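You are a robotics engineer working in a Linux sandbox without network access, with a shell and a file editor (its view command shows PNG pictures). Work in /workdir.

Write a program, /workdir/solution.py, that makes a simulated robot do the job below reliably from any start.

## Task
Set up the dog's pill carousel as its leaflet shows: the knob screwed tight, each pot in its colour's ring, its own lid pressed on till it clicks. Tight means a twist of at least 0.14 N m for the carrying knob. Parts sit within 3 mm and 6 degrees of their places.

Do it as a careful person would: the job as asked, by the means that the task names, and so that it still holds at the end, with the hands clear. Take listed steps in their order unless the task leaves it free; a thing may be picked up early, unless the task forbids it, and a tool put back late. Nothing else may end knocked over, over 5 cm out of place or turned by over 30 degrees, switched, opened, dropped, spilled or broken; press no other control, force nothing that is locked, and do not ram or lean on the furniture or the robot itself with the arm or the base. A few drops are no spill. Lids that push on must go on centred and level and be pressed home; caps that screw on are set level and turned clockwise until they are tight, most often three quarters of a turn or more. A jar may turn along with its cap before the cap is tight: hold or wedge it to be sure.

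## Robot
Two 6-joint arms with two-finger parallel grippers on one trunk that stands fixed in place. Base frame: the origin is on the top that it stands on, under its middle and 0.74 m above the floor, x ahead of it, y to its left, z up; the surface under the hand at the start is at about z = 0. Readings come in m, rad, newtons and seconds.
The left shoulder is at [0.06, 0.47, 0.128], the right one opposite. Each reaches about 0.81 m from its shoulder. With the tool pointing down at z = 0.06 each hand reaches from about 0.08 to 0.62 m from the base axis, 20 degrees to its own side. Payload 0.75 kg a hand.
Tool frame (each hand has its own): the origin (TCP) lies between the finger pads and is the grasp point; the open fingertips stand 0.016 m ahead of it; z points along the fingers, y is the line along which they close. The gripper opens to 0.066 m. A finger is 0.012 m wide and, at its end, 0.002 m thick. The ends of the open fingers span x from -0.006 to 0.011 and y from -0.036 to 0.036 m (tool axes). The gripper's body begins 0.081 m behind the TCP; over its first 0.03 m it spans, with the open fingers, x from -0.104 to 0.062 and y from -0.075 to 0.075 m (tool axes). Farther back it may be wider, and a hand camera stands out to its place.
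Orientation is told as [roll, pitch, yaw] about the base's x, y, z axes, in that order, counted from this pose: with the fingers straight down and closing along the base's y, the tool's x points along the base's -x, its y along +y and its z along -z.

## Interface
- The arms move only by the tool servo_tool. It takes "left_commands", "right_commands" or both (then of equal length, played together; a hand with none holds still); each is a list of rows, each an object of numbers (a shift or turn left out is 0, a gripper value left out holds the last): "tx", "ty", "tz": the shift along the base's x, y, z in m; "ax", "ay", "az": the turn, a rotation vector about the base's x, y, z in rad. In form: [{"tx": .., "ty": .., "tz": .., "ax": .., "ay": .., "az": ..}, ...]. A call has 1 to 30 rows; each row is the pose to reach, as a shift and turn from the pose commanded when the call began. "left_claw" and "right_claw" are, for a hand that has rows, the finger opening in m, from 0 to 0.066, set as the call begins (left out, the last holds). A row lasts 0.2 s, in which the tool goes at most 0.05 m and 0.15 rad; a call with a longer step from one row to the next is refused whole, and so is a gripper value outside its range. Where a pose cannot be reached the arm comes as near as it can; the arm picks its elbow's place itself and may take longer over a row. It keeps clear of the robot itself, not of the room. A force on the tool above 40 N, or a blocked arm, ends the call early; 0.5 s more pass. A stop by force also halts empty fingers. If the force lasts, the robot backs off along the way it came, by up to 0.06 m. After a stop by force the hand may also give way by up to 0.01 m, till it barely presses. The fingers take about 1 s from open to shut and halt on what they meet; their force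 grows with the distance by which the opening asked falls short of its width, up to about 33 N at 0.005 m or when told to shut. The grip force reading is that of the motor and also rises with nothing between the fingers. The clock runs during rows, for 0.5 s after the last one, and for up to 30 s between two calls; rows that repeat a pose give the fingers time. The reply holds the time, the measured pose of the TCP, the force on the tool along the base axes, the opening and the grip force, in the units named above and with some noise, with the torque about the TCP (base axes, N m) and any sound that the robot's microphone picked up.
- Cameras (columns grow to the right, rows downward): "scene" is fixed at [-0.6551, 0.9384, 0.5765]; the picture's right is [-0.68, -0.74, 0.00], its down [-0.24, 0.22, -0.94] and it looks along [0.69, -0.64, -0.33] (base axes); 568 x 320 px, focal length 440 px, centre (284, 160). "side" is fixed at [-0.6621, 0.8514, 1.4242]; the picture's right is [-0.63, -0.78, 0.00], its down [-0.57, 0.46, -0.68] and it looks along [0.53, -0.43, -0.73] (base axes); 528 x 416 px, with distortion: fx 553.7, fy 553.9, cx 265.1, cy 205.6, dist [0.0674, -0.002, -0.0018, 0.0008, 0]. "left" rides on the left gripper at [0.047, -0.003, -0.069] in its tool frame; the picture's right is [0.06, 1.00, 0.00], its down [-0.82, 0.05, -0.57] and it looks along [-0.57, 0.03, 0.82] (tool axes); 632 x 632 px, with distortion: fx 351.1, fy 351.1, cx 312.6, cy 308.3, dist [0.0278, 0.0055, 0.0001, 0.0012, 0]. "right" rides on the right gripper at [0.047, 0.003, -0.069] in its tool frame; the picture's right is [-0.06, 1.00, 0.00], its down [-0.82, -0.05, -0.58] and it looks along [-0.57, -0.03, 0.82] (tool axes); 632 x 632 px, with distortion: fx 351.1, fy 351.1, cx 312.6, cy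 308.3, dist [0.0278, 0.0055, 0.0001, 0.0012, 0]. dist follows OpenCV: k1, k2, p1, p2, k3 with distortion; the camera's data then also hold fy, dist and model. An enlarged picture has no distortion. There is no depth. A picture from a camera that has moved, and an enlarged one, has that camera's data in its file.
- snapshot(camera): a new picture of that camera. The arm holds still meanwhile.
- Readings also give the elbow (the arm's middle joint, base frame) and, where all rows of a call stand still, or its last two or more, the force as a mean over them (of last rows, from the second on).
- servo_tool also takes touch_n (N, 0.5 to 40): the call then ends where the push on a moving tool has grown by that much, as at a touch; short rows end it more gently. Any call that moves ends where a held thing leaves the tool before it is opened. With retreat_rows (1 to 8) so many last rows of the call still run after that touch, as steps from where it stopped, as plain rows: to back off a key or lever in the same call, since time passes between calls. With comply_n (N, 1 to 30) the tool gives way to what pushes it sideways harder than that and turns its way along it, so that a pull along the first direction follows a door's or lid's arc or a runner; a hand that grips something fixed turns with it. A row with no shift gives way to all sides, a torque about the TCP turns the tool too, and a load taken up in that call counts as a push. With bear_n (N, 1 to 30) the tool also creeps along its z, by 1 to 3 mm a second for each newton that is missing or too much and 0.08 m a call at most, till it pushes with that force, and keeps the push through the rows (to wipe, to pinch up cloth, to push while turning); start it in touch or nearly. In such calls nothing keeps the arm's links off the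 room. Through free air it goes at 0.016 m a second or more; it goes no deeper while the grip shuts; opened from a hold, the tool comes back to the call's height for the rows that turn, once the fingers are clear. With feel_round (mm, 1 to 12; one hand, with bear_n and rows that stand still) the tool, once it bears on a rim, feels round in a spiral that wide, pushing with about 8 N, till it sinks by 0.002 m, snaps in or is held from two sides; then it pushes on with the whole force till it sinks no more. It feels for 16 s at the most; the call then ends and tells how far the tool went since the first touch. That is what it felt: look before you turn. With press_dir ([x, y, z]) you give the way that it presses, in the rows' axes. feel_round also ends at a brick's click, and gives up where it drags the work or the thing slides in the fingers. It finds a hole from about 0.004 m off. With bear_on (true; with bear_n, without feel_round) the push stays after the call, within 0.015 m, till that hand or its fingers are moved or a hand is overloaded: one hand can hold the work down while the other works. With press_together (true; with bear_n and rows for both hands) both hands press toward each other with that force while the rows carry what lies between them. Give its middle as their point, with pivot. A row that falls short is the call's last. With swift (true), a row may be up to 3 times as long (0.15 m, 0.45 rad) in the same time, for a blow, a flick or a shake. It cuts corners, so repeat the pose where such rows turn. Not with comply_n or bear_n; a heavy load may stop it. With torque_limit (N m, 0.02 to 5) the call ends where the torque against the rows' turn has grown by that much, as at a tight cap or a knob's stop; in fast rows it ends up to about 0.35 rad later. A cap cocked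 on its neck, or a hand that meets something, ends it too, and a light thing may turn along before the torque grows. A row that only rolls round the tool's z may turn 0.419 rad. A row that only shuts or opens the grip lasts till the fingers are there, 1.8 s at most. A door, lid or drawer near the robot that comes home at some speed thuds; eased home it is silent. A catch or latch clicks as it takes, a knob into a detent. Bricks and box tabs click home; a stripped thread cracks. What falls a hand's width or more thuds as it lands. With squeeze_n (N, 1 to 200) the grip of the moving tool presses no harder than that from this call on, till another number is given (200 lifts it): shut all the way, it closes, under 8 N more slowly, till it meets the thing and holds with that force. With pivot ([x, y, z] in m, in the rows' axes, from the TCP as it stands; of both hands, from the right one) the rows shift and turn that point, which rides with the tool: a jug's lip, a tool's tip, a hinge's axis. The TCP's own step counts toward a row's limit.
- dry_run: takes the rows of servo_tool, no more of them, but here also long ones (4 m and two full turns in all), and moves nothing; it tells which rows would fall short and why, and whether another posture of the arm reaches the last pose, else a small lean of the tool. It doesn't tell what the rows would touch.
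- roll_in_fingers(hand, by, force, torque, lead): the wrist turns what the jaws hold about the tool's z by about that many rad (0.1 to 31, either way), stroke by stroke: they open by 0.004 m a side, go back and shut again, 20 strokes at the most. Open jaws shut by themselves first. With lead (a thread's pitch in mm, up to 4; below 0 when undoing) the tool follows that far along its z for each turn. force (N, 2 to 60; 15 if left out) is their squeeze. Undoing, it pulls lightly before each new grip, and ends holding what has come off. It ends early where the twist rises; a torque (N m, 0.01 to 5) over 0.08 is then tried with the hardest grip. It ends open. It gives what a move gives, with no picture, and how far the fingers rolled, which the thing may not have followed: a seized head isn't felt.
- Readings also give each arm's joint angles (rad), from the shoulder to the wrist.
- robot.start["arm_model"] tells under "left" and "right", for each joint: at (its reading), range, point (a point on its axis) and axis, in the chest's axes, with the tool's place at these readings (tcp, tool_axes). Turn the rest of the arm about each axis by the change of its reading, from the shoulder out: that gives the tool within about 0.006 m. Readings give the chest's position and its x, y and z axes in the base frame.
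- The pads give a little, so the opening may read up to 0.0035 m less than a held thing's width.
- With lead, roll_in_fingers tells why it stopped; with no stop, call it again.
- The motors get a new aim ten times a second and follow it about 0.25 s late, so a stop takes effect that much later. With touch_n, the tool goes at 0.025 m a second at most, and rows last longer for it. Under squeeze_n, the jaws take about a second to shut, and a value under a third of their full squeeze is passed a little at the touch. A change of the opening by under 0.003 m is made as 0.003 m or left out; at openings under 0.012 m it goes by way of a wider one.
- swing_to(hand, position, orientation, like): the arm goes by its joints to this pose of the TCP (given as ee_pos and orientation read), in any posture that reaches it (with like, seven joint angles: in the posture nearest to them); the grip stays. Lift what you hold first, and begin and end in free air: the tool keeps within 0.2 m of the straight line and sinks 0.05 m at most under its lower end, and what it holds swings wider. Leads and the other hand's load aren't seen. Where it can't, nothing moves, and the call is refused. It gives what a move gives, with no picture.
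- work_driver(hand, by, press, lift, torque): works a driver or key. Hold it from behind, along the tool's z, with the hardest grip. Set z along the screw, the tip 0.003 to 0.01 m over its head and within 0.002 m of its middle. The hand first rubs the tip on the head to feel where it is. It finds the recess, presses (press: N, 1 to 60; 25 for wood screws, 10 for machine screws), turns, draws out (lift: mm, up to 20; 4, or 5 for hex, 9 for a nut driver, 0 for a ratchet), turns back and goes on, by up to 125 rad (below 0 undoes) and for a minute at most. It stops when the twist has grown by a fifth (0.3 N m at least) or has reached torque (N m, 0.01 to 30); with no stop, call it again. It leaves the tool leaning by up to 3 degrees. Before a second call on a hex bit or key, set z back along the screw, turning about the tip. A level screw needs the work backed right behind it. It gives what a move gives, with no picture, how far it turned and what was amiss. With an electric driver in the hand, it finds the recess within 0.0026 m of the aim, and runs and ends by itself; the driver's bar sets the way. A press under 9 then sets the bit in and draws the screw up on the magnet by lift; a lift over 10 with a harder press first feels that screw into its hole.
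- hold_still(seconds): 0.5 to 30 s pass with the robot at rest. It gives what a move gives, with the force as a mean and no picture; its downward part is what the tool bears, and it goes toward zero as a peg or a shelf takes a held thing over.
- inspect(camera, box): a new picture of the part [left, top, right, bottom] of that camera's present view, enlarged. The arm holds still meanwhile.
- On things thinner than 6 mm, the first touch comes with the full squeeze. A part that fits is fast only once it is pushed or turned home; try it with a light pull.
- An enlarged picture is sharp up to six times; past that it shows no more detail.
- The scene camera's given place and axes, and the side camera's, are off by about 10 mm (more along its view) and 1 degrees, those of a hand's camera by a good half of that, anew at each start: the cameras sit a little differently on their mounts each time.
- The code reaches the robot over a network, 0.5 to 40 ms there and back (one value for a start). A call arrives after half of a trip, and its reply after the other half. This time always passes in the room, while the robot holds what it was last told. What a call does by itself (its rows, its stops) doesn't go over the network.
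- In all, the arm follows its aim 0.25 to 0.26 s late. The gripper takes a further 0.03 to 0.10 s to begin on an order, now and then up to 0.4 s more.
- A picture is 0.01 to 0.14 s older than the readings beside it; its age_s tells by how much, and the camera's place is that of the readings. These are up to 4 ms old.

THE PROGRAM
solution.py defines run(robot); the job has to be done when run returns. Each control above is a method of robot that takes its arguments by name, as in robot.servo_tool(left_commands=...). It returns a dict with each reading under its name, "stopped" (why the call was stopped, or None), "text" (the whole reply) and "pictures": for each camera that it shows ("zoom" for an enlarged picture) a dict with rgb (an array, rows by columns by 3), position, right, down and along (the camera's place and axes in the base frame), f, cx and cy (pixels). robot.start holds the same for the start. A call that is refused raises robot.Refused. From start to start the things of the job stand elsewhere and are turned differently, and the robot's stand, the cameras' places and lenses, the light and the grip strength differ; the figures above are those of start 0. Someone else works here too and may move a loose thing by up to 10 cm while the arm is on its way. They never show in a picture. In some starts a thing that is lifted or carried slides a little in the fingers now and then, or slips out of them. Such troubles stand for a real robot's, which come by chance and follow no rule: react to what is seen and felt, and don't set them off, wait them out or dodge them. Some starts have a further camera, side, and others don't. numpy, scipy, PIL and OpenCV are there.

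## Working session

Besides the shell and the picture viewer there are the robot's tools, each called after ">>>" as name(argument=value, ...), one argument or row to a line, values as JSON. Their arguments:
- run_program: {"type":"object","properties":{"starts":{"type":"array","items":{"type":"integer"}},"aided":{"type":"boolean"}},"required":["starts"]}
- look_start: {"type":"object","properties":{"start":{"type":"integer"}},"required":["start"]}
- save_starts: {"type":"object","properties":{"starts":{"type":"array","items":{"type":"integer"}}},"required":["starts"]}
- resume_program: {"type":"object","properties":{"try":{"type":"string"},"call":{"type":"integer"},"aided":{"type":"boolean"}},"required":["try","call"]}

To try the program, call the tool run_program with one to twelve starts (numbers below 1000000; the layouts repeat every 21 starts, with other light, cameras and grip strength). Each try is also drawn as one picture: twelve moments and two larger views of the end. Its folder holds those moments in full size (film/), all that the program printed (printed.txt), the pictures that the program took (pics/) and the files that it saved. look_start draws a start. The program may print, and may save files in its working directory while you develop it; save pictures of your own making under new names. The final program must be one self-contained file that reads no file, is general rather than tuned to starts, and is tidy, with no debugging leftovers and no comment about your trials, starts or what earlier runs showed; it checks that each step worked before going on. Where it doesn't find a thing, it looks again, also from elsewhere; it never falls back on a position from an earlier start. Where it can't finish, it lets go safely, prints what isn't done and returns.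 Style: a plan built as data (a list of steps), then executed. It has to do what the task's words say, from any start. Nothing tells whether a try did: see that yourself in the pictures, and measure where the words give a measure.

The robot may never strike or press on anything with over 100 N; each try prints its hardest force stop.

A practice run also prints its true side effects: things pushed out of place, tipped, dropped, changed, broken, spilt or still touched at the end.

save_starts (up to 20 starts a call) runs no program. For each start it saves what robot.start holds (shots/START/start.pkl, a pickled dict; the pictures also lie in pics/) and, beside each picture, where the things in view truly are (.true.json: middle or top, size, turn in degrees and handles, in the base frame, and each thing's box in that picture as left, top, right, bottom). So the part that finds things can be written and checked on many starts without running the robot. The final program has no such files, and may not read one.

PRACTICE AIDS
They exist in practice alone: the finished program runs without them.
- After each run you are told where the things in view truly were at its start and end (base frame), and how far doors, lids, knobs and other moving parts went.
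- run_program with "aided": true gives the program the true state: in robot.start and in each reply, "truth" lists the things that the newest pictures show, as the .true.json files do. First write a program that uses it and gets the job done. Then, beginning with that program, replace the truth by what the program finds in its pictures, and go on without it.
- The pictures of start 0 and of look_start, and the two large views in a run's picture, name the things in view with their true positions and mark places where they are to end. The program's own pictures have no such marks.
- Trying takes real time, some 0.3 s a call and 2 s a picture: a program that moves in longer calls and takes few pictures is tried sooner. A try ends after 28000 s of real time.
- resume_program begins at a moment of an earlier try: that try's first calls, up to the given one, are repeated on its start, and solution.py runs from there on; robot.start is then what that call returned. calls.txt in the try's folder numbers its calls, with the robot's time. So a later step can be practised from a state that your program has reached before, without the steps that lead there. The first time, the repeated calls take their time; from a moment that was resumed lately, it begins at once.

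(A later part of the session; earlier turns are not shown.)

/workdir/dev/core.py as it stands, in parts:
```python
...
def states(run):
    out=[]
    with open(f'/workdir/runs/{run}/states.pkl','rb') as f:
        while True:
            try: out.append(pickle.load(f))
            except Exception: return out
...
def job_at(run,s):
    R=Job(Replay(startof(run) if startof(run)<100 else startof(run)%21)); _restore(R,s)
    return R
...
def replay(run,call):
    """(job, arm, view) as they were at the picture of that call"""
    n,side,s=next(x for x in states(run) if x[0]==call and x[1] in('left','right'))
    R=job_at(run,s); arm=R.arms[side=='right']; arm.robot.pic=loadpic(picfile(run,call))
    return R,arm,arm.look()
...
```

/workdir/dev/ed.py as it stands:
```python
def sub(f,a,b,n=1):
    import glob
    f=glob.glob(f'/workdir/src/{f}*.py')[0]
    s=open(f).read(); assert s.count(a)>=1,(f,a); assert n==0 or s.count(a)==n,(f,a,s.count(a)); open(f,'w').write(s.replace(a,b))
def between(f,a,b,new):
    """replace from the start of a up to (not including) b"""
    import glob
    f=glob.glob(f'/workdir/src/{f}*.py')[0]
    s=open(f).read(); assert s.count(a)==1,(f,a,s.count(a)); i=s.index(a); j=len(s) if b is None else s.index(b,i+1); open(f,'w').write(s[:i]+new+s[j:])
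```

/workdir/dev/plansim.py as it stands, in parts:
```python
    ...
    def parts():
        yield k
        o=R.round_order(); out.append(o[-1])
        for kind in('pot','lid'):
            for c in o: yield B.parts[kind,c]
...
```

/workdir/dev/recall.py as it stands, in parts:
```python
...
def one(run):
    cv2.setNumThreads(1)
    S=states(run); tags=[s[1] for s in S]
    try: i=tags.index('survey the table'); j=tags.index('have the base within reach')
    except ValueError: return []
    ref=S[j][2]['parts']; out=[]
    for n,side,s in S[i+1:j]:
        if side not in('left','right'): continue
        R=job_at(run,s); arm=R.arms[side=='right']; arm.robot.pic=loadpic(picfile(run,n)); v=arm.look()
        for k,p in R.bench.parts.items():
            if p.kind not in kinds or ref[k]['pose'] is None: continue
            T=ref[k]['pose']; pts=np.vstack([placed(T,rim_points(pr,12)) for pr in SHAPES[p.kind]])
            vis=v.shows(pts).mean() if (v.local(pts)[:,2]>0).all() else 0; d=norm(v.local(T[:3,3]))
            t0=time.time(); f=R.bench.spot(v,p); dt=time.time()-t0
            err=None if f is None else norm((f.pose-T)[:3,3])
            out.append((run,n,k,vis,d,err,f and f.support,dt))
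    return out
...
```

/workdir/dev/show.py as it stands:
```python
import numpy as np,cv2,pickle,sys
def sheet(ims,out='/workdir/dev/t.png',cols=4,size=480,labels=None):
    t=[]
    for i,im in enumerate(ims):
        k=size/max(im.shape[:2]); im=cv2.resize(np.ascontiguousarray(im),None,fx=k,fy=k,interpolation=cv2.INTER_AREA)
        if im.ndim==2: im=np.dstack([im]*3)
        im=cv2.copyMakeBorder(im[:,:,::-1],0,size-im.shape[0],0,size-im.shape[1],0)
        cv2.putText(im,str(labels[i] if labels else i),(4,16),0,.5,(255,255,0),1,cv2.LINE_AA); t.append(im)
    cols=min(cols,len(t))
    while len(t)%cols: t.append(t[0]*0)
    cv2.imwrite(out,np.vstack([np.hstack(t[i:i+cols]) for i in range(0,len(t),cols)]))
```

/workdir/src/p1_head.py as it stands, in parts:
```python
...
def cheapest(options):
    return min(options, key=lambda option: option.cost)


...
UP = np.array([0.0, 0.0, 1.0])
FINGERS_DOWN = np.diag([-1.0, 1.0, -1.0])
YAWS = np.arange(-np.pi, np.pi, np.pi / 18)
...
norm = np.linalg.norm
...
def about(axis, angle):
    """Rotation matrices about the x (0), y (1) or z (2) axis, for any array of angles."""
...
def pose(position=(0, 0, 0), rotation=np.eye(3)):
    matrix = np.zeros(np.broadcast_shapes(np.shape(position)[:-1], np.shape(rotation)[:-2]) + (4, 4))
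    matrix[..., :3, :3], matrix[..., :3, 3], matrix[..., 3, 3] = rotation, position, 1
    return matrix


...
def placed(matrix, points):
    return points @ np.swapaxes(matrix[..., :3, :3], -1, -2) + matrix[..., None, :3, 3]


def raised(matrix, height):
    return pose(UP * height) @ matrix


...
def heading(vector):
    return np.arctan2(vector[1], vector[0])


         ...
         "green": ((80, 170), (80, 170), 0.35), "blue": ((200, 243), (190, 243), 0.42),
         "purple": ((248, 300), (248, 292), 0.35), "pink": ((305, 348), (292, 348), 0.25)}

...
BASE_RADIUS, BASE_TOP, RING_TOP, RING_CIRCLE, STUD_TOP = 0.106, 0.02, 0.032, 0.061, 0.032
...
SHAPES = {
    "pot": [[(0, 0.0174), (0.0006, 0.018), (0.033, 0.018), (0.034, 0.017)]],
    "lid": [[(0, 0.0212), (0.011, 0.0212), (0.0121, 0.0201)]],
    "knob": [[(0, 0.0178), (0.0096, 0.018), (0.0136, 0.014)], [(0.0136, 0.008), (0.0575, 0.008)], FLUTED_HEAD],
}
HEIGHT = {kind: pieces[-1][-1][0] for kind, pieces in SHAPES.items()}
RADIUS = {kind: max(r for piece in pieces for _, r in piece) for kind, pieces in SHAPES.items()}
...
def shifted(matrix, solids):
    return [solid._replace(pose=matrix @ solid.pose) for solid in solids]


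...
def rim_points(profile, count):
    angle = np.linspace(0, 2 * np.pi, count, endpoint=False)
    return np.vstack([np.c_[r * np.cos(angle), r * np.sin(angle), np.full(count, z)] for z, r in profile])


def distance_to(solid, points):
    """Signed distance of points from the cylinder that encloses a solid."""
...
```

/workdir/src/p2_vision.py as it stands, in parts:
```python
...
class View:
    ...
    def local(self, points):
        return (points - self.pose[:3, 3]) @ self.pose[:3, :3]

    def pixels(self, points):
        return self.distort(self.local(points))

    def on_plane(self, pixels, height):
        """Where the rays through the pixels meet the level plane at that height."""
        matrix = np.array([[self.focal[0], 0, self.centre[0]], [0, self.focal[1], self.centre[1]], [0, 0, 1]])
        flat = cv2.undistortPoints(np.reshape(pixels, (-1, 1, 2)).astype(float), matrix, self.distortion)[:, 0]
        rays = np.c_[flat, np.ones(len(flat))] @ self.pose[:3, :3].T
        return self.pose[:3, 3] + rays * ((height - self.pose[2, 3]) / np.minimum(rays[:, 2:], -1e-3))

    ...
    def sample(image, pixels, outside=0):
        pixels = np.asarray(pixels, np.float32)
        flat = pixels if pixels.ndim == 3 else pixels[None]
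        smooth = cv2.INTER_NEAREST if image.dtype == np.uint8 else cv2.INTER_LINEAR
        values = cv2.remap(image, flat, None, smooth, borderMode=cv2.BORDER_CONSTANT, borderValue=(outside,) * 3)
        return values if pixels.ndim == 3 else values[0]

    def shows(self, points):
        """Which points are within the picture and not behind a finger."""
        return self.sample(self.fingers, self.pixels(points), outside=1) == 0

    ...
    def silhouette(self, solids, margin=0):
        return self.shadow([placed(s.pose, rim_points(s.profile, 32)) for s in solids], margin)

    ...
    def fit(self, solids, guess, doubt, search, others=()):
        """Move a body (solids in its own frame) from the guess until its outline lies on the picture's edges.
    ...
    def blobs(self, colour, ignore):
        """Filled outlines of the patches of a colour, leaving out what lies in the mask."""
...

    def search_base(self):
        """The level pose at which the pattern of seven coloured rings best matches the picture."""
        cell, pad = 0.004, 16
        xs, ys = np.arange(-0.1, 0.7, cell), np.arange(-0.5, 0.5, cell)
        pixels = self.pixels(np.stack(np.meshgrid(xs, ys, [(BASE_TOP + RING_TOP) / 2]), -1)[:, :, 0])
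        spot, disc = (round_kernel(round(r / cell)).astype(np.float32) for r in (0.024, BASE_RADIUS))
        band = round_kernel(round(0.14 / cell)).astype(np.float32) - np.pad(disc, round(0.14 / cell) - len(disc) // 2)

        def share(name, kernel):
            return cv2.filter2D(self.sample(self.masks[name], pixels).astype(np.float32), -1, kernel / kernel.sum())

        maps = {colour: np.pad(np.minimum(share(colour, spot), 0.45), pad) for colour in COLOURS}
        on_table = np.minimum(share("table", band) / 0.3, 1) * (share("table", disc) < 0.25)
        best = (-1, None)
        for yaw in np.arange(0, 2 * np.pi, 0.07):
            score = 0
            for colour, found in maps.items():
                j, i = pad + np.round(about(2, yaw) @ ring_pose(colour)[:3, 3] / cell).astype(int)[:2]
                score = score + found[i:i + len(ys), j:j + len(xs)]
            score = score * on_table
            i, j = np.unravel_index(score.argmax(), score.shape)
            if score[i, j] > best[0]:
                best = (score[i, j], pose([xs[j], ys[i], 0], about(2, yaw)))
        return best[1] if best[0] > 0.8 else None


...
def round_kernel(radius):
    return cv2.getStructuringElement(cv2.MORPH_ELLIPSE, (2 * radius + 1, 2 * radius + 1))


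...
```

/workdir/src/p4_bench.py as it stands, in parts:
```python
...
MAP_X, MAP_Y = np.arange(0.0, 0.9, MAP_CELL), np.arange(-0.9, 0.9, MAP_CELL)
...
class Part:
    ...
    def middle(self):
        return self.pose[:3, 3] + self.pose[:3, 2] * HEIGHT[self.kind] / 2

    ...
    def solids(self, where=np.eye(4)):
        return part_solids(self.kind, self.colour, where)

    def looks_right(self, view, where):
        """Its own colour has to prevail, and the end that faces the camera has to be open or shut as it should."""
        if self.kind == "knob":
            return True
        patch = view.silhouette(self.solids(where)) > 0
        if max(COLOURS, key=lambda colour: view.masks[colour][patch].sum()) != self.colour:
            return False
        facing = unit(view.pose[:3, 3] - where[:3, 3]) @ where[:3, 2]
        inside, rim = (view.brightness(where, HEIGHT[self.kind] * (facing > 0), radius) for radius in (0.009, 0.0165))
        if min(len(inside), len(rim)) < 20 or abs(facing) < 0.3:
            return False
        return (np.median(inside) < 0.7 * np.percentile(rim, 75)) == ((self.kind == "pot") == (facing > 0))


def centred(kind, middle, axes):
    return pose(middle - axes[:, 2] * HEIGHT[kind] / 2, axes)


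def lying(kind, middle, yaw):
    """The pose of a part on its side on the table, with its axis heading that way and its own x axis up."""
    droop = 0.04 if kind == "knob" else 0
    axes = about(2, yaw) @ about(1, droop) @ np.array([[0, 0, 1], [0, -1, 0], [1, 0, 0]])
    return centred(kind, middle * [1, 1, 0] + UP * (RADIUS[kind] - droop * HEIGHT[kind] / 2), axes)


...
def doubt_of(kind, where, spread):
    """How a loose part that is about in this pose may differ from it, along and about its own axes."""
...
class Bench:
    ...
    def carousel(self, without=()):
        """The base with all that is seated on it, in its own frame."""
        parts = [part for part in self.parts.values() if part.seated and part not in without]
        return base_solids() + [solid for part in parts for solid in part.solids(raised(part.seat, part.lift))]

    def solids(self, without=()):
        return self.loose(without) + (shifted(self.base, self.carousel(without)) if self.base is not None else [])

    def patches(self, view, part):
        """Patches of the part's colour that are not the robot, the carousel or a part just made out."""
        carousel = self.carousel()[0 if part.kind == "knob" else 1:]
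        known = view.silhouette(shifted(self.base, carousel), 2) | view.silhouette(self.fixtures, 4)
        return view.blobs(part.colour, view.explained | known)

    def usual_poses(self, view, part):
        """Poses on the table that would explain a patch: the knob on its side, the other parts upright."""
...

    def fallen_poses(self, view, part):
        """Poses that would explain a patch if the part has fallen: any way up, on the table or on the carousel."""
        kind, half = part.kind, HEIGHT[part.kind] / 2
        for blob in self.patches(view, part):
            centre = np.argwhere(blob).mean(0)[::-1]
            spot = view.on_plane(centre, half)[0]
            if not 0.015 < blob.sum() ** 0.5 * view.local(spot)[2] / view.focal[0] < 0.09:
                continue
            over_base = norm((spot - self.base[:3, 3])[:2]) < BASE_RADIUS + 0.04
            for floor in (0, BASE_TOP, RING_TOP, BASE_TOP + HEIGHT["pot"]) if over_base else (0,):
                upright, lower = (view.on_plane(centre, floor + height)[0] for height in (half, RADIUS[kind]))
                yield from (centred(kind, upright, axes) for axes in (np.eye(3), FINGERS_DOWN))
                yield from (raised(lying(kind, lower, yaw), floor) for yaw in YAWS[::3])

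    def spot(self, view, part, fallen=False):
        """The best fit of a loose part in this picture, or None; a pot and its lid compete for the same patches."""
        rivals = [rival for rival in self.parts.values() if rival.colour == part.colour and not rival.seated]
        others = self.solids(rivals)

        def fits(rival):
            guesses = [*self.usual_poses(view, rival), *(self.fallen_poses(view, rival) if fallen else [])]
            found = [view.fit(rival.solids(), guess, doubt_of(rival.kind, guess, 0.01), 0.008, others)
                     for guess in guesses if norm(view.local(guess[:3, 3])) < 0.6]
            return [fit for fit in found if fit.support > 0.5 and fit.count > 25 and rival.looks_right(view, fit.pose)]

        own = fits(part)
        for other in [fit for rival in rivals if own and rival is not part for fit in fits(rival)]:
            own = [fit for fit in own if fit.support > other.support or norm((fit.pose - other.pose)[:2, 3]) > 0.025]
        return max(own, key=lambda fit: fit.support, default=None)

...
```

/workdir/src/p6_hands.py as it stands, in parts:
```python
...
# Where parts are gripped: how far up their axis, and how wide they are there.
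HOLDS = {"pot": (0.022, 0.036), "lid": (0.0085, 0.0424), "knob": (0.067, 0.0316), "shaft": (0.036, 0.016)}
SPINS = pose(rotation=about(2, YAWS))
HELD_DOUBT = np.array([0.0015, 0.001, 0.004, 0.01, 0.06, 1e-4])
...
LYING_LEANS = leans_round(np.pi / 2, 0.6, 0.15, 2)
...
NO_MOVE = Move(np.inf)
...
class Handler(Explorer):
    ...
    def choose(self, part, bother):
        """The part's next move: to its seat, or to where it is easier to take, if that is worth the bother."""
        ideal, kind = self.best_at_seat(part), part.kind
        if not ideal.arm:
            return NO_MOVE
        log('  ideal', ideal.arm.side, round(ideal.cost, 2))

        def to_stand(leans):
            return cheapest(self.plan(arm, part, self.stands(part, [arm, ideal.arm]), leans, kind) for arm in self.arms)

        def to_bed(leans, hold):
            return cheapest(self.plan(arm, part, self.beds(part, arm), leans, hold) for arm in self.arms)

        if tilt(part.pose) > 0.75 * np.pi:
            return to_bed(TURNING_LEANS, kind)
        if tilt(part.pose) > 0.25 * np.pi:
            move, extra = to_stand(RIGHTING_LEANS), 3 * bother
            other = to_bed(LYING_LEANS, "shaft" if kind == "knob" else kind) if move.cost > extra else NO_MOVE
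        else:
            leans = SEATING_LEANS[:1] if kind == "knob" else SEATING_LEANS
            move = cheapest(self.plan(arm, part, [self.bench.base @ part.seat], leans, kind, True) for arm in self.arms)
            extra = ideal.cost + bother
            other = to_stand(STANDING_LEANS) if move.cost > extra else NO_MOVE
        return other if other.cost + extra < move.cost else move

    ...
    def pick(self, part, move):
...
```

```bash
cd /workdir/dev && cat > crop.py <<'E'
import sys,core
from core import *
from show import sheet
core.log=lambda *a:None
ims=[];labs=[]
for a in sys.argv[1:]:
    run,c,kind,col=a.split(':'); run=os.path.basename(glob.glob(f'/workdir/runs/03*_start{run}')[0]); S=states(run)
    T=next(s for s in S if s[1]=='have the base within reach')[2]['parts'][kind,col]['pose']
    R,arm,v=replay(run,int(c)); part=R.bench.parts[kind,col]
    ff=v.fit(part.solids(),T,doubt_of(kind,T,.01),.008); print(a,len(list(R.bench.usual_poses(v,part))),round(ff.support,2),ff.count,part.looks_right(v,ff.pose))
    x,y=v.pixels(T[None,:3,3])[0].astype(int)+80
    im=cv2.copyMakeBorder((v.image*255).astype(np.uint8),80,80,80,80,0)
    m=cv2.copyMakeBorder(np.dstack([v.masks[col],v.masks['table'],v.silhouette(R.bench.fixtures,4)])*255,80,80,80,80,0)
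    ims+=[im[y-70:y+70,x-70:x+70],m[y-70:y+70,x-70:x+70]]; labs+=[a,'']
sheet(ims,cols=6,size=250,labels=labs)
E
python crop.py 50:84:pot:green 53:70:lid:pink 55:82:pot:purple 58:93:lid:purple 69:77:pot:green 70:77:pot:pink 71:73:knob:grey 110:67:lid:pink 115:81:pot:green 118:68:lid:green 124:150:pot:green 123:66:knob:grey
```

```text
50:84:pot:green 3 0.37 43 True
53:70:lid:pink 2 0.98 48 TrueTraceback (most recent call last):
  File "/workdir/dev/crop.py", line 8, in <module>
    T=next(s for s in S if s[1]=='have the base within reach')[2]['parts'][kind,col]['pose']
      ~~~~^^^^^^^^^^^^^^^^^^^^^^^^^^^^^^^^^^^^^^^^^^^^^^^^^^^^
StopIteration
```

View /workdir/dev/t.png

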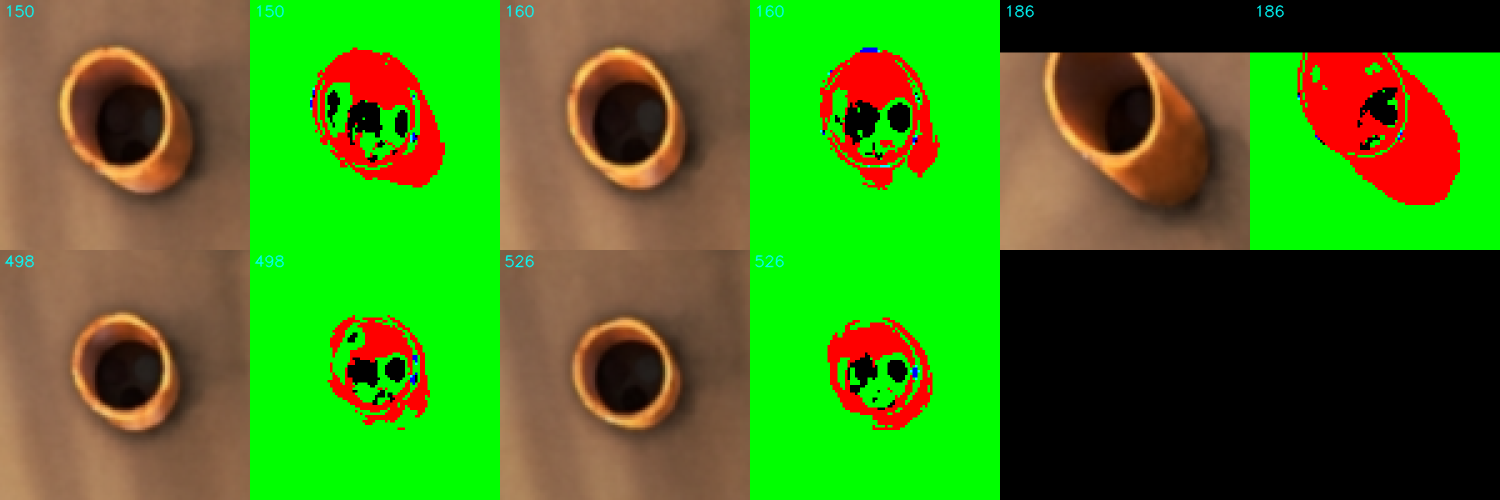

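```bash
cd /workdir/dev && sed -i "s|03\*_start|03[034]_start|" crop.py && python crop.py 50:84:pot:green 53:70:lid:pink 55:82:pot:purple 58:93:lid:purple 69:77:pot:green 70:77:pot:pink 71:73:knob:grey 110:67:lid:pink 115:81:pot:green 118:68:lid:green 124:150:pot:green 123:66:knob:grey
```

```text
50:84:pot:green 3 0.37 43 True
53:70:lid:pink 2 0.98 48 True
55:82:pot:purple 1 0.42 45 True
58:93:lid:purple 1 0.55 51 True
69:77:pot:green 2 0.7 50 True
70:77:pot:pink 1 0.62 42 True
71:73:knob:grey 4 0.5 102 True
110:67:lid:pink 0 1.0 50 True
115:81:pot:green 4 0.48 44 True
118:68:lid:green 1 0.5 60 True
124:150:pot:green 4 0.4 43 True
123:66:knob:grey 0 0.85 67 True
```

View /workdir/dev/t.png

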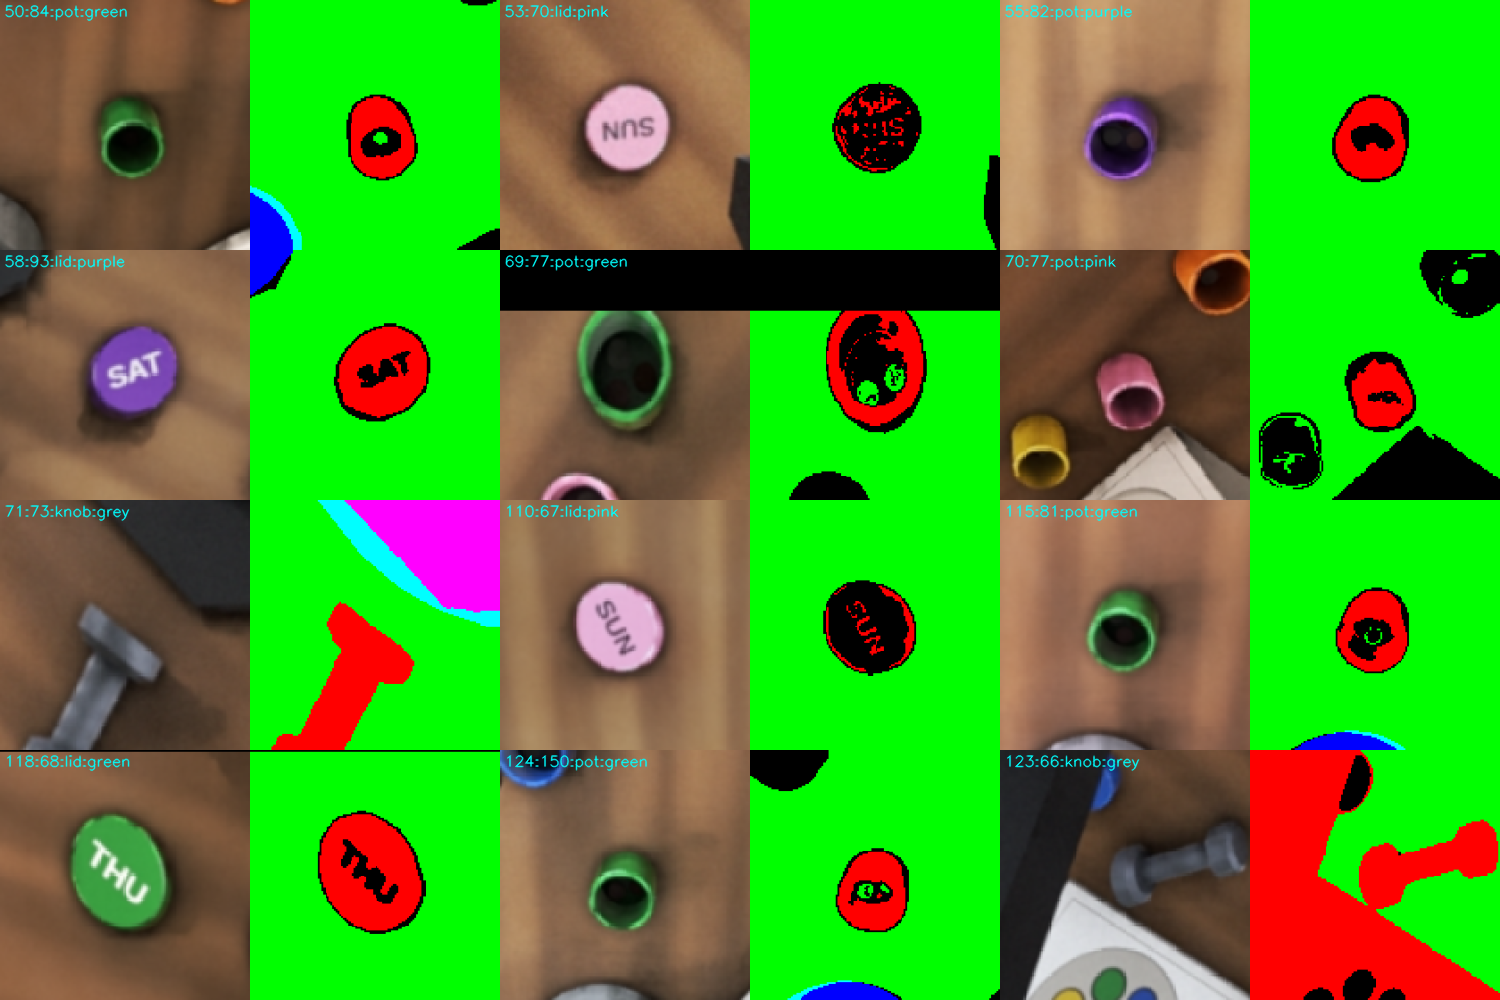

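```bash
cd /workdir/dev && python - <<'E'
from ed import *
sub('p1','"pink": ((305, 348), (292, 348), 0.25)','"pink": ((305, 348), (292, 348), 0.21)')
sub('p2','''    def search_base(self):
''','''    def search_knob(self, floor, ignore):
        """The poses on a floor at which a lying knob best matches dark grey that has something else on both sides."""
        cell, half = 0.003, 18
        xs, ys = (self.pose[axis, 3] + np.arange(-0.4, 0.4, cell) for axis in (0, 1))
        spots = np.stack(np.meshgrid(xs, ys, [floor + RADIUS["knob"]]), -1)[:, :, 0]
        dark = self.sample((self.masks["grey"] > (ignore | self.fingers)) * (1 - self.value), self.pixels(spots))
        cells = np.stack(np.meshgrid(*[np.arange(-half, half + 1) * cell] * 2), -1)
        heights, radii = np.vstack(SHAPES["knob"]).T
        yaws, scores = YAWS[:len(YAWS) // 2], []
        for yaw in yaws:
            along, across = np.moveaxis(cells @ about(2, yaw)[:2, :2], -1, 0)
            beyond = np.abs(across) - np.interp(np.abs(along) + HEIGHT["knob"] / 2, heights, radii, right=np.nan)
            zones = [beyond < 0] + [(np.abs(beyond - 0.008) < 0.004) & (side * across > 0) for side in (1, -1)]
            inside, *flanks = (cv2.filter2D(dark, -1, zone / zone.sum()) for zone in zones)
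            scores.append(inside - np.maximum(*flanks))
        best, way = np.max(scores, 0), np.argmax(scores, 0)
        for _ in range(3):
            _, score, _, (j, i) = cv2.minMaxLoc(best)
            if score > 0.2:
                yield from (raised(lying("knob", spots[i, j], yaws[way[i, j]] + flip), floor) for flip in (0, np.pi))
            cv2.circle(best, (j, i), half, 0, -1)

    def search_base(self):
''')
between('p4','    def patches(','    def fallen_poses','''    def accounted_for(self, view, solids):
        """A mask of these solids of the carousel, of the robot, and of any part that has just been made out."""
        return view.explained | view.silhouette(shifted(self.base, solids), 2) | view.silhouette(self.fixtures, 4)

    def patches(self, view, part):
        """Patches of the part's colour that may be the part; white passes for the knob's grey."""
        return view.blobs(part.colour, self.accounted_for(view, self.carousel()[0 if part.kind == "knob" else 1:]))

    def usual_poses(self, view, part):
        """Poses on the table that would explain the picture: the knob on its side, the other parts upright."""
        if part.kind == "knob":
            yield from view.search_knob(0, self.accounted_for(view, self.carousel()))
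            return
        for blob in self.patches(view, part):
            around = (cv2.dilate(blob, round_kernel(9)) > cv2.dilate(blob, round_kernel(3))) & (view.fingers == 0)
            if view.masks["table"][around].sum() < 0.3 * around.sum():
                continue
            depth = cv2.distanceTransform(blob, cv2.DIST_L2, 5)
            for _ in range(2):
                _, radius, _, centre = cv2.minMaxLoc(depth)
                spot = view.on_plane(centre, HEIGHT[part.kind] / 2)[0]
                if 0.008 < radius * view.local(spot)[2] / view.focal[0] < 0.03:
                    yield pose(spot * [1, 1, 0])
                cv2.circle(depth, centre, round(1.5 * radius), 0, -1)

''')
sub('p4','''        kind, half = part.kind, HEIGHT[part.kind] / 2
''','''        kind, half = part.kind, HEIGHT[part.kind] / 2
        for floor in (0.01, BASE_TOP, RING_TOP) if kind == "knob" else ():
            yield from view.search_knob(floor, self.accounted_for(view, []))
''')
E
OMP_NUM_THREADS=1 python recall.py knob,lid,pot v | grep -v "miss.*green"; cat > k115.py <<'E'
import core
from core import *
core.log=lambda *a:None
for c in (101,103,105,107,109,111,113,133,135,137,140,142,144,146):
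    R,arm,v=replay('034_start115',c); p=R.bench.parts['knob','grey']
    for fallen in (False,True):
        t=time.time(); f=R.bench.spot(v,p,fallen)
        print(c,None if f is None else ((f.pose[:3,3]+f.pose[:3,2]*.0394).round(3),f.pose[:3,2].round(2),round(f.support,2),f.count),round(time.time()-t,2),end=' | ')
    print()
E
python k115.py
```

```text
miss 030_start44 80 ('pot', 'pink') 0.5
FALSE 030_start50 76 ('lid', 'red') 0.486 0.53 0.0
miss 030_start55 82 ('pot', 'purple') 0.35
miss 030_start58 93 ('lid', 'purple') 0.4
miss 033_start70 77 ('pot', 'pink') 0.42
miss 033_start70 79 ('pot', 'pink') 0.49
miss 033_start71 73 ('knob', 'grey') 0.35
FALSE 034_start119 92 ('lid', 'yellow') 0.518 0.6 0.0
FALSE 034_start123 64 ('knob', 'grey') 0.074 0.74 0.29
('lid', 'red') 90/90 +25; ('lid', 'orange') 76/76 +28; ('lid', 'blue') 81/81 +27; ('knob', 'grey') 71/72 +14; ('pot', 'blue') 74/74 +33; ('lid', 'green') 75/76 +15; ('lid', 'pink') 93/93 +11; ('pot', 'red') 107/107 +36; ('pot', 'yellow') 90/90 +39; ('pot', 'green') 79/85 +36; ('pot', 'pink') 90/93 +31; ('lid', 'yellow') 84/84 +21; ('lid', 'purple') 76/77 +24; ('pot', 'purple') 95/96 +32; ('pot', 'orange') 72/72 +38; 
time 0.041
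101 (array([ 0.494, -0.289,  0.016]), array([ 0.67,  0.74, -0.04]), np.float64(0.73), np.int64(88)) 0.36 | 101 (array([ 0.494, -0.289,  0.019]), array([ 0.67,  0.75, -0.01]), np.float64(0.76), np.int64(86)) 1.87 | 
103 (array([ 0.494, -0.289,  0.016]), array([ 0.67,  0.74, -0.04]), np.float64(0.68), np.int64(81)) 0.35 | 103 (array([ 0.494, -0.289,  0.016]), array([ 0.67,  0.74, -0.04]), np.float64(0.68), np.int64(81)) 1.74 | 
105 (array([ 0.494, -0.289,  0.016]), array([ 0.66,  0.75, -0.04]), np.float64(0.64), np.int64(107)) 0.34 | 105 (array([ 0.493, -0.291,  0.028]), array([0.66, 0.75, 0.04]), np.float64(0.65), np.int64(113)) 1.53 | 
107 None 0.32 | 107 None 1.59 | 
109 (array([ 0.494, -0.289,  0.016]), array([ 0.67,  0.74, -0.04]), np.float64(0.54), np.int64(67)) 0.34 | 109 (array([ 0.492, -0.29 ,  0.022]), array([ 0.66,  0.75, -0.01]), np.float64(0.61), np.int64(71)) 1.35 | 
111 None 0.33 | 111 None 2.25 | 
113 (array([ 0.494, -0.29 ,  0.016]), array([ 0.69,  0.72, -0.04]), np.float64(0.55), np.int64(42)) 0.31 | 113 (array([ 0.473, -0.294,  0.04 ]), array([ 0.71,  0.68, -0.18]), np.float64(0.55), np.int64(40)) 1.83 | 
133 (array([ 0.494, -0.29 ,  0.016]), array([ 0.68,  0.73, -0.04]), np.float64(0.6), np.int64(73)) 0.33 | 133 (array([ 0.492, -0.29 ,  0.019]), array([ 0.67,  0.74, -0.01]), np.float64(0.66), np.int64(76)) 1.67 | 
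135 (array([ 0.495, -0.289,  0.016]), array([ 0.67,  0.74, -0.04]), np.float64(0.74), np.int64(87)) 0.34 | 135 (array([ 0.495, -0.289,  0.017]), array([ 0.67,  0.74, -0.02]), np.float64(0.75), np.int64(87)) 1.58 | 
137 (array([ 0.494, -0.289,  0.016]), array([ 0.66,  0.75, -0.04]), np.float64(0.5), np.int64(117)) 0.35 | 137 (array([ 0.494, -0.289,  0.019]), array([ 0.66,  0.75, -0.  ]), np.float64(0.68), np.int64(119)) 2.18 | 
140 None 0.29 | 140 None 2.16 | 
142 (array([ 0.494, -0.289,  0.016]), array([ 0.67,  0.74, -0.04]), np.float64(0.69), np.int64(65)) 0.33 | 142 (array([ 0.494, -0.289,  0.016]), array([ 0.67,  0.74, -0.04]), np.float64(0.69), np.int64(65)) 1.33 | 
144 (array([ 0.495, -0.289,  0.016]), array([ 0.68,  0.74, -0.04]), np.float64(0.84), np.int64(79)) 0.3 | 144 (array([ 0.495, -0.289,  0.016]), array([ 0.68,  0.74, -0.04]), np.float64(0.84), np.int64(79)) 2.0 | 
146 None 0.27 | 146 None 1.66 | 
```

```bash
cd /workdir/dev && python - <<'E'
from ed import *
sub('p4','''        """Its own colour has to prevail, and the end that faces the camera has to be open or shut as it should."""
        if self.kind == "knob":
            return True
''','''        """Its own colour has to prevail, and the end that faces the camera has to be open or shut as it should.

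        Of the knob both ends have to show, so that they can be told apart.
        """
        if self.kind == "knob":
            return view.shows(placed(where, np.outer([0.007, HOLDS["knob"][0]], UP))).all()
''')
between('p4','    def fallen_poses','    def spot(','''    def fallen_poses(self, view, part):
        """Poses that would explain the picture if the part has fallen: any way up, on the table or the carousel."""
        kind, half = part.kind, HEIGHT[part.kind] / 2

        def over_base(point):
            return norm((point - self.base[:3, 3])[:2]) < BASE_RADIUS + 0.04

        for floor in (0.01, BASE_TOP, RING_TOP) if kind == "knob" else ():
            guesses = view.search_knob(floor, self.accounted_for(view, []))
            yield from (guess for guess in guesses if over_base(guess[:3, 3]))
        for blob in self.patches(view, part):
            centre = np.argwhere(blob).mean(0)[::-1]
            spot = view.on_plane(centre, half)[0]
            if not 0.015 < blob.sum() ** 0.5 * view.local(spot)[2] / view.focal[0] < 0.09:
                continue
            for floor in (0, BASE_TOP, RING_TOP, BASE_TOP + HEIGHT["pot"]) if over_base(spot) else (0,):
                upright, lower = (view.on_plane(centre, floor + height)[0] for height in (half, RADIUS[kind]))
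                yield from (centred(kind, upright, axes) for axes in (np.eye(3), FINGERS_DOWN))
                yield from (raised(lying(kind, lower, yaw), floor) for yaw in YAWS[::3])

''')
E
OMP_NUM_THREADS=1 python recall.py knob v; python k115.py | cut -c1-200 | sed 's/np.float64//g; s/np.int64//g; s/array//g'; cat > c115.py <<'E'
import core
from core import *
R,arm,v=replay('034_start115',103); p=R.bench.parts['knob','grey']; p.pose=R.bench.spot(v,p).pose
print(np.c_[MAP_Y,R.bench.backdrop][52:72].round(2).tolist())
for b in(.8,2,4):
    m=R.choose(p,b); print(m.cost,m.span,m.arm and m.arm.side, m.arm and (m.pick[:3,3].round(3),m.pick[:3,2].round(2),m.put[:3,3].round(3)))
E
python c115.py
```

```text
miss 033_start71 73 ('knob', 'grey') 0.35
FALSE 034_start108 64 ('knob', 'grey') 0.076 0.59 0.58
('knob', 'grey') 71/72 +5; 
time 0.3
101 (([ 0.494, -0.289,  0.016]), ([ 0.67,  0.74, -0.04]), (0.73), (88)) 0.35 | 101 (([ 0.494, -0.289,  0.016]), ([ 0.67,  0.74, -0.04]), (0.73), np.int6
103 (([ 0.494, -0.289,  0.016]), ([ 0.67,  0.74, -0.04]), (0.68), (81)) 0.34 | 103 (([ 0.494, -0.289,  0.016]), ([ 0.67,  0.74, -0.04]), (0.68), np.int6
105 (([ 0.494, -0.289,  0.016]), ([ 0.66,  0.75, -0.04]), (0.64), (107)) 0.34 | 105 (([ 0.494, -0.289,  0.016]), ([ 0.66,  0.75, -0.04]), (0.64), np.int
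107 None 0.32 | 107 None 1.27 | 
109 (([ 0.494, -0.289,  0.016]), ([ 0.67,  0.74, -0.04]), (0.54), (67)) 0.34 | 109 (([ 0.494, -0.289,  0.016]), ([ 0.67,  0.74, -0.04]), (0.54), np.int6
111 None 0.33 | 111 None 2.04 | 
113 None 0.31 | 113 None 1.53 | 
133 (([ 0.494, -0.29 ,  0.016]), ([ 0.68,  0.73, -0.04]), (0.6), (73)) 0.34 | 133 (([ 0.494, -0.29 ,  0.016]), ([ 0.68,  0.73, -0.04]), (0.6), (
135 (([ 0.495, -0.289,  0.016]), ([ 0.67,  0.74, -0.04]), (0.74), (87)) 0.35 | 135 (([ 0.495, -0.289,  0.016]), ([ 0.67,  0.74, -0.04]), (0.74), np.int6
137 (([ 0.494, -0.289,  0.016]), ([ 0.66,  0.75, -0.04]), (0.5), (117)) 0.36 | 137 (([ 0.494, -0.289,  0.016]), ([ 0.66,  0.75, -0.04]), (0.5), 
140 None 0.28 | 140 None 1.83 | 
142 (([ 0.494, -0.289,  0.016]), ([ 0.67,  0.74, -0.04]), (0.69), (65)) 0.33 | 142 (([ 0.494, -0.289,  0.016]), ([ 0.67,  0.74, -0.04]), (0.69), np.int6
144 (([ 0.495, -0.289,  0.016]), ([ 0.68,  0.74, -0.04]), (0.84), (79)) 0.3 | 144 (([ 0.495, -0.289,  0.016]), ([ 0.68,  0.74, -0.04]), (0.84), 
146 None 0.26 | 146 None 1.59 | 
  pic -1
[[-0.38, 0.68], [-0.37, 0.68], [-0.36, 0.68], [-0.35, 0.68], [-0.34, 0.68], [-0.33, 0.68], [-0.32, 0.68], [-0.31, 0.68], [-0.3, 0.68], [-0.29, 0.68], [-0.28, 0.68], [-0.27, 0.68], [-0.26, 0.5], [-0.25, 0.47], [-0.24, 0.47], [-0.23, 0.46], [-0.22, 0.46], [-0.21, 0.46], [-0.2, 0.46], [-0.19, 0.46]]
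  ideal right 0.0
inf None None None
  ideal right 0.0
inf None None None
  ideal right 0.0
inf None None None
```

```bash
cd /workdir/dev && cat > rolled.py <<'E'
"""rolled.py: a knob that lies anywhere near its first place or its way to the base; is there a move for it?"""
import sys,core
from core import *
from multiprocessing import Pool
core.log=lambda *a:None
def one(run):
    S=states(run); s=next(s for s in S if s[1]=='screw the knob tight')[2]; g=np.random.default_rng(1); out=[]
    R=job_at(run,s); B=R.bench; p=B.parts['knob','grey']; m0=p.middle
    pts=np.vstack([rim_points(pr,12) for pr in SHAPES['knob']]+[rim_points([(z,.008) for z in(.025,.035,.045)],8)])
    while len(out)<14:
        m=m0+(B.base[:3,3]-m0)*g.uniform(0,.8)*(g.random()<.4)+np.r_[g.normal(0,.07,2),0]; T=lying('knob',m,g.uniform(0,6.3))
        P=placed(T,pts); gap=min(min(distance_to(x,P).min() for x in B.solids([p])+B.fixtures),(np.interp(P[:,1],MAP_Y,B.backdrop)-P[:,0]).min())
        if gap<0 or (gap>.01 and g.random()<.7): continue
        p.pose=T; mv=R.choose(p,.8); out.append((run,p.middle.round(3).tolist(),round(heading(T[:3,2]),2),round(gap,3),round(mv.cost,2),mv.span))
    return out
if __name__=='__main__':
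    runs=[os.path.basename(d) for d in sorted(glob.glob('/workdir/runs/034_*'))]
    rows=sum(Pool(2).map(one,runs),[])
    for r in rows:
        if r[4]>1e3: print(r)
    print(len(rows),'none',sum(r[4]>1e3 for r in rows),'near',sum(r[3]<.01 for r in rows),'spans',{s:sum(r[5]==s for r in rows) for s in {r[5] for r in rows}})
E
time OMP_NUM_THREADS=1 python rolled.py | tail -1
python - <<'E'
from ed import *
sub('p4','np.outer([0.007, HOLDS["knob"][0]], UP)','np.outer([0.005, HEIGHT["knob"] - 0.005], UP)')
sub('p6','''HOLDS = {"pot": (0.022, 0.036), "lid": (0.0085, 0.0424), "knob": (0.067, 0.0316), "shaft": (0.036, 0.016)}''','''HOLDS = {"pot": (0.022, 0.036), "lid": (0.0085, 0.0424),
         "knob": (0.067, 0.0316), "shaft": (0.036, 0.016), "foot": (0.005, 0.036)}''')
sub('p6','''            other = to_bed(LYING_LEANS, "shaft" if kind == "knob" else kind) if move.cost > extra else NO_MOVE
''','''            other = to_bed(LYING_LEANS, "shaft" if kind == "knob" else kind) if move.cost > extra else NO_MOVE
            if kind == "knob" and min(move.cost, other.cost) > extra:
                other = cheapest([other, to_bed(LYING_LEANS, "foot"), to_bed(LYING_LEANS, "knob")])
''')
E
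time OMP_NUM_THREADS=1 python rolled.py; python c115.py | tail -2
```

```text
168 none 1 near 71 spans {0.016: 44, None: 1, 0.0316: 123}
('034_start108', [0.186, -0.47, 0.016], np.float64(-1.44), np.float64(0.003), inf, None)
168 none 1 near 71 spans {0.016: 43, None: 1, 0.0316: 122, 0.036: 2}
  ideal right 0.0
0.749686513456579 0.036 right (array([ 0.47 , -0.317,  0.027]), array([ 0.17,  0.19, -0.97]), array([ 0.361, -0.425,  0.027]))
real	0m11.358s
user	0m20.805s
sys	0m0.186s

real	0m11.567s
user	0m20.816s
sys	0m0.268s
```

```bash
cd /workdir && sed -n '1,36p' runs/033_start63/out.txt | cut -c1-120; for r in 033_start79 029_start31 030_start58; do grep -B1 -h "^agree" runs/$r/out.txt | cut -c1-120;  grep -h "calib left" runs/$r/out.txt | tail -1 | cut -c1-100; done
```

```text
STEP calibrate the arms 0
  anchor False None [  0.4   7.2 -13.1  -0.5   2.8  -0.8]
  anchor False None [ 0.4 -1.3  1.4 -0.5 -2.1 -0.7]
  #4calib left 0.9 0.01 [ 0.2562 -0.1487] [-1.12  0.99  0.19  0.01  1.99 -1.11]
  #7calib left 0.9 0.06 [ 0.2508 -0.1502] [-1.38  0.48  1.51  0.57  0.46  2.41]
  #11calib left 0.88 0.08 [ 0.2536 -0.1497] [-1.2   0.45  1.53 -0.37  0.39 -2.65]
  #14calib left 0.76 0.17 [ 0.2539 -0.1498] [-0.81  0.71  0.93 -0.59  1.35  1.36]
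  #16calib left 0.91 0.2 [ 0.2538 -0.1493] [-1.54  1.03  0.42  0.54  1.46  1.96]
  #19calib left 0.89 0.24 [ 0.2539 -0.1494] [-1.54  0.63  1.23  0.56  0.94 -1.09]
  #21calib left 0.8 0.25 [ 0.2539 -0.1493] [-0.84  0.72  0.88 -0.77  1.32 -1.77]
  #23calib left 0.83 0.25 [ 0.2539 -0.1494] [-1.15  0.23  1.64 -0.22  0.7   0.35]
  #25calib left 0.83 0.42 [ 0.2646 -0.1289] [-1.24  0.82  0.94 -0.07  0.99  0.19]
  route 6 0.0214 [0.046 0.086] [[-1.24, 0.82, 0.94, -0.07, 0.99, 0.19], [0.0, -0.16, 1.7, 0.0, 1.6, 0.0]]
  #27  #29  #31calib right 0.84 0.04 [ 0.283  -0.1004] [0.36 0.09 1.26 0.01 1.88 0.  ]
  #34calib right 0.89 0.06 [ 0.2748 -0.1023] [ 1.32  0.05  2.25 -1.28  0.46 -1.44]
  #38calib right 0.87 0.23 [ 0.2754 -0.1036] [0.7  0.04 2.28 1.26 0.49 1.39]
  #40calib right 0.87 1.08 [ 0.2749 -0.1051] [ 1.8   0.29  1.56 -0.58  1.47  1.9 ]
  #43calib right 0.77 1.41 [ 0.2756 -0.1042] [ 0.96  0.99  0.59  0.11  1.94 -2.86]
  #46calib right 0.74 1.51 [ 0.2755 -0.1042] [ 1.29  0.86  0.36 -0.16  2.06  2.26]
  #48calib right 0.85 1.59 [ 0.2754 -0.1041] [ 1.02 -0.61  2.31  0.02  0.84 -0.03]
  #51calib right 0.84 1.51 [ 0.2754 -0.104 ] [ 1.17  0.04  1.51 -0.19  1.24 -2.63]
  #54calib right 0.87 1.46 [ 0.2754 -0.104 ] [0.91 0.1  1.72 0.22 0.97 2.55]
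agree [ 0.04246909 -0.03988485] 44.119927503144126
  #56  #58  #60  #62calib left 0.73 0.01 [ 0.285  -0.1007] [-0.95  0.31  1.08 -0.01  1.87 -0.02]
  #65calib left 0.86 0.07 [ 0.2764 -0.1019] [-1.28  0.35  1.69  0.51  0.36  2.52]
  #69calib left 0.88 0.08 [ 0.2784 -0.1022] [-1.09  0.36  1.68 -0.6   0.39 -2.36]
  #72calib left 0.86 0.2 [ 0.2795 -0.1024] [-1.61  1.12  0.38  0.8   1.65  1.58]
  #75calib left 0.81 0.26 [ 0.2793 -0.1023] [-0.79  1.16  0.34 -0.79  1.68 -1.57]
  #77calib left 0.83 0.3 [ 0.2794 -0.102 ] [-1.47  0.48  1.45  0.56  0.84 -1.1 ]
  #79calib left 0.81 0.29 [ 0.2794 -0.102 ] [-0.91  0.5   1.43 -0.57  0.86  1.13]
  #81calib left 0.86 0.32 [ 0.2793 -0.1019] [-1.6   1.09  0.41  0.59  1.65 -1.55]
  #84calib left 0.86 0.35 [ 0.2793 -0.102 ] [-1.25  0.7   0.89  0.09  1.15  2.92]
agree [-0.00666226 -0.00029008] 0.3434650365440362
STEP survey the table 84
  #88  #90  #92  #94  #96  #99  #101  #103  #105  #107[ 0.2755 -0.104   0.    ] [('the red pot', [0.235, 0.286, 0.017]),
STEP have the base within reach 107
  #56calib right 0.72 0.88 [ 0.3655 -0.0608] [ 0.49  0.97  0.67  0.57  1.73 -1.91]
agree [ 0.02080366 -0.02649065] 10.859868484207412
  #27calib left 0.76 1.17 [ 0.3649 -0.0783] [-0.72  1.02  0.23 -0.4   1.8   1.27]
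  #63calib right 0.8 0.56 [ 0.2192 -0.0607] [ 1.21  0.39  1.52 -0.04  1.04 -2.96]
agree [-0.02090496  0.00556316] 9.465169870284416
  #31calib left 0.74 0.49 [ 0.2279 -0.0528] [-0.87  0.83  1.08 -0.81  1.34 -1.32]
  #53calib right 0.73 1.25 [ 0.3667 -0.0611] [0.38 0.3  1.46 0.82 1.3  1.57]
agree [ 0.02180455 -0.02364637] 7.631180032738313
  #25calib left 0.73 1.0 [ 0.3644 -0.0776] [-0.69  0.92  0.42 -0.39  1.72  1.33]
```

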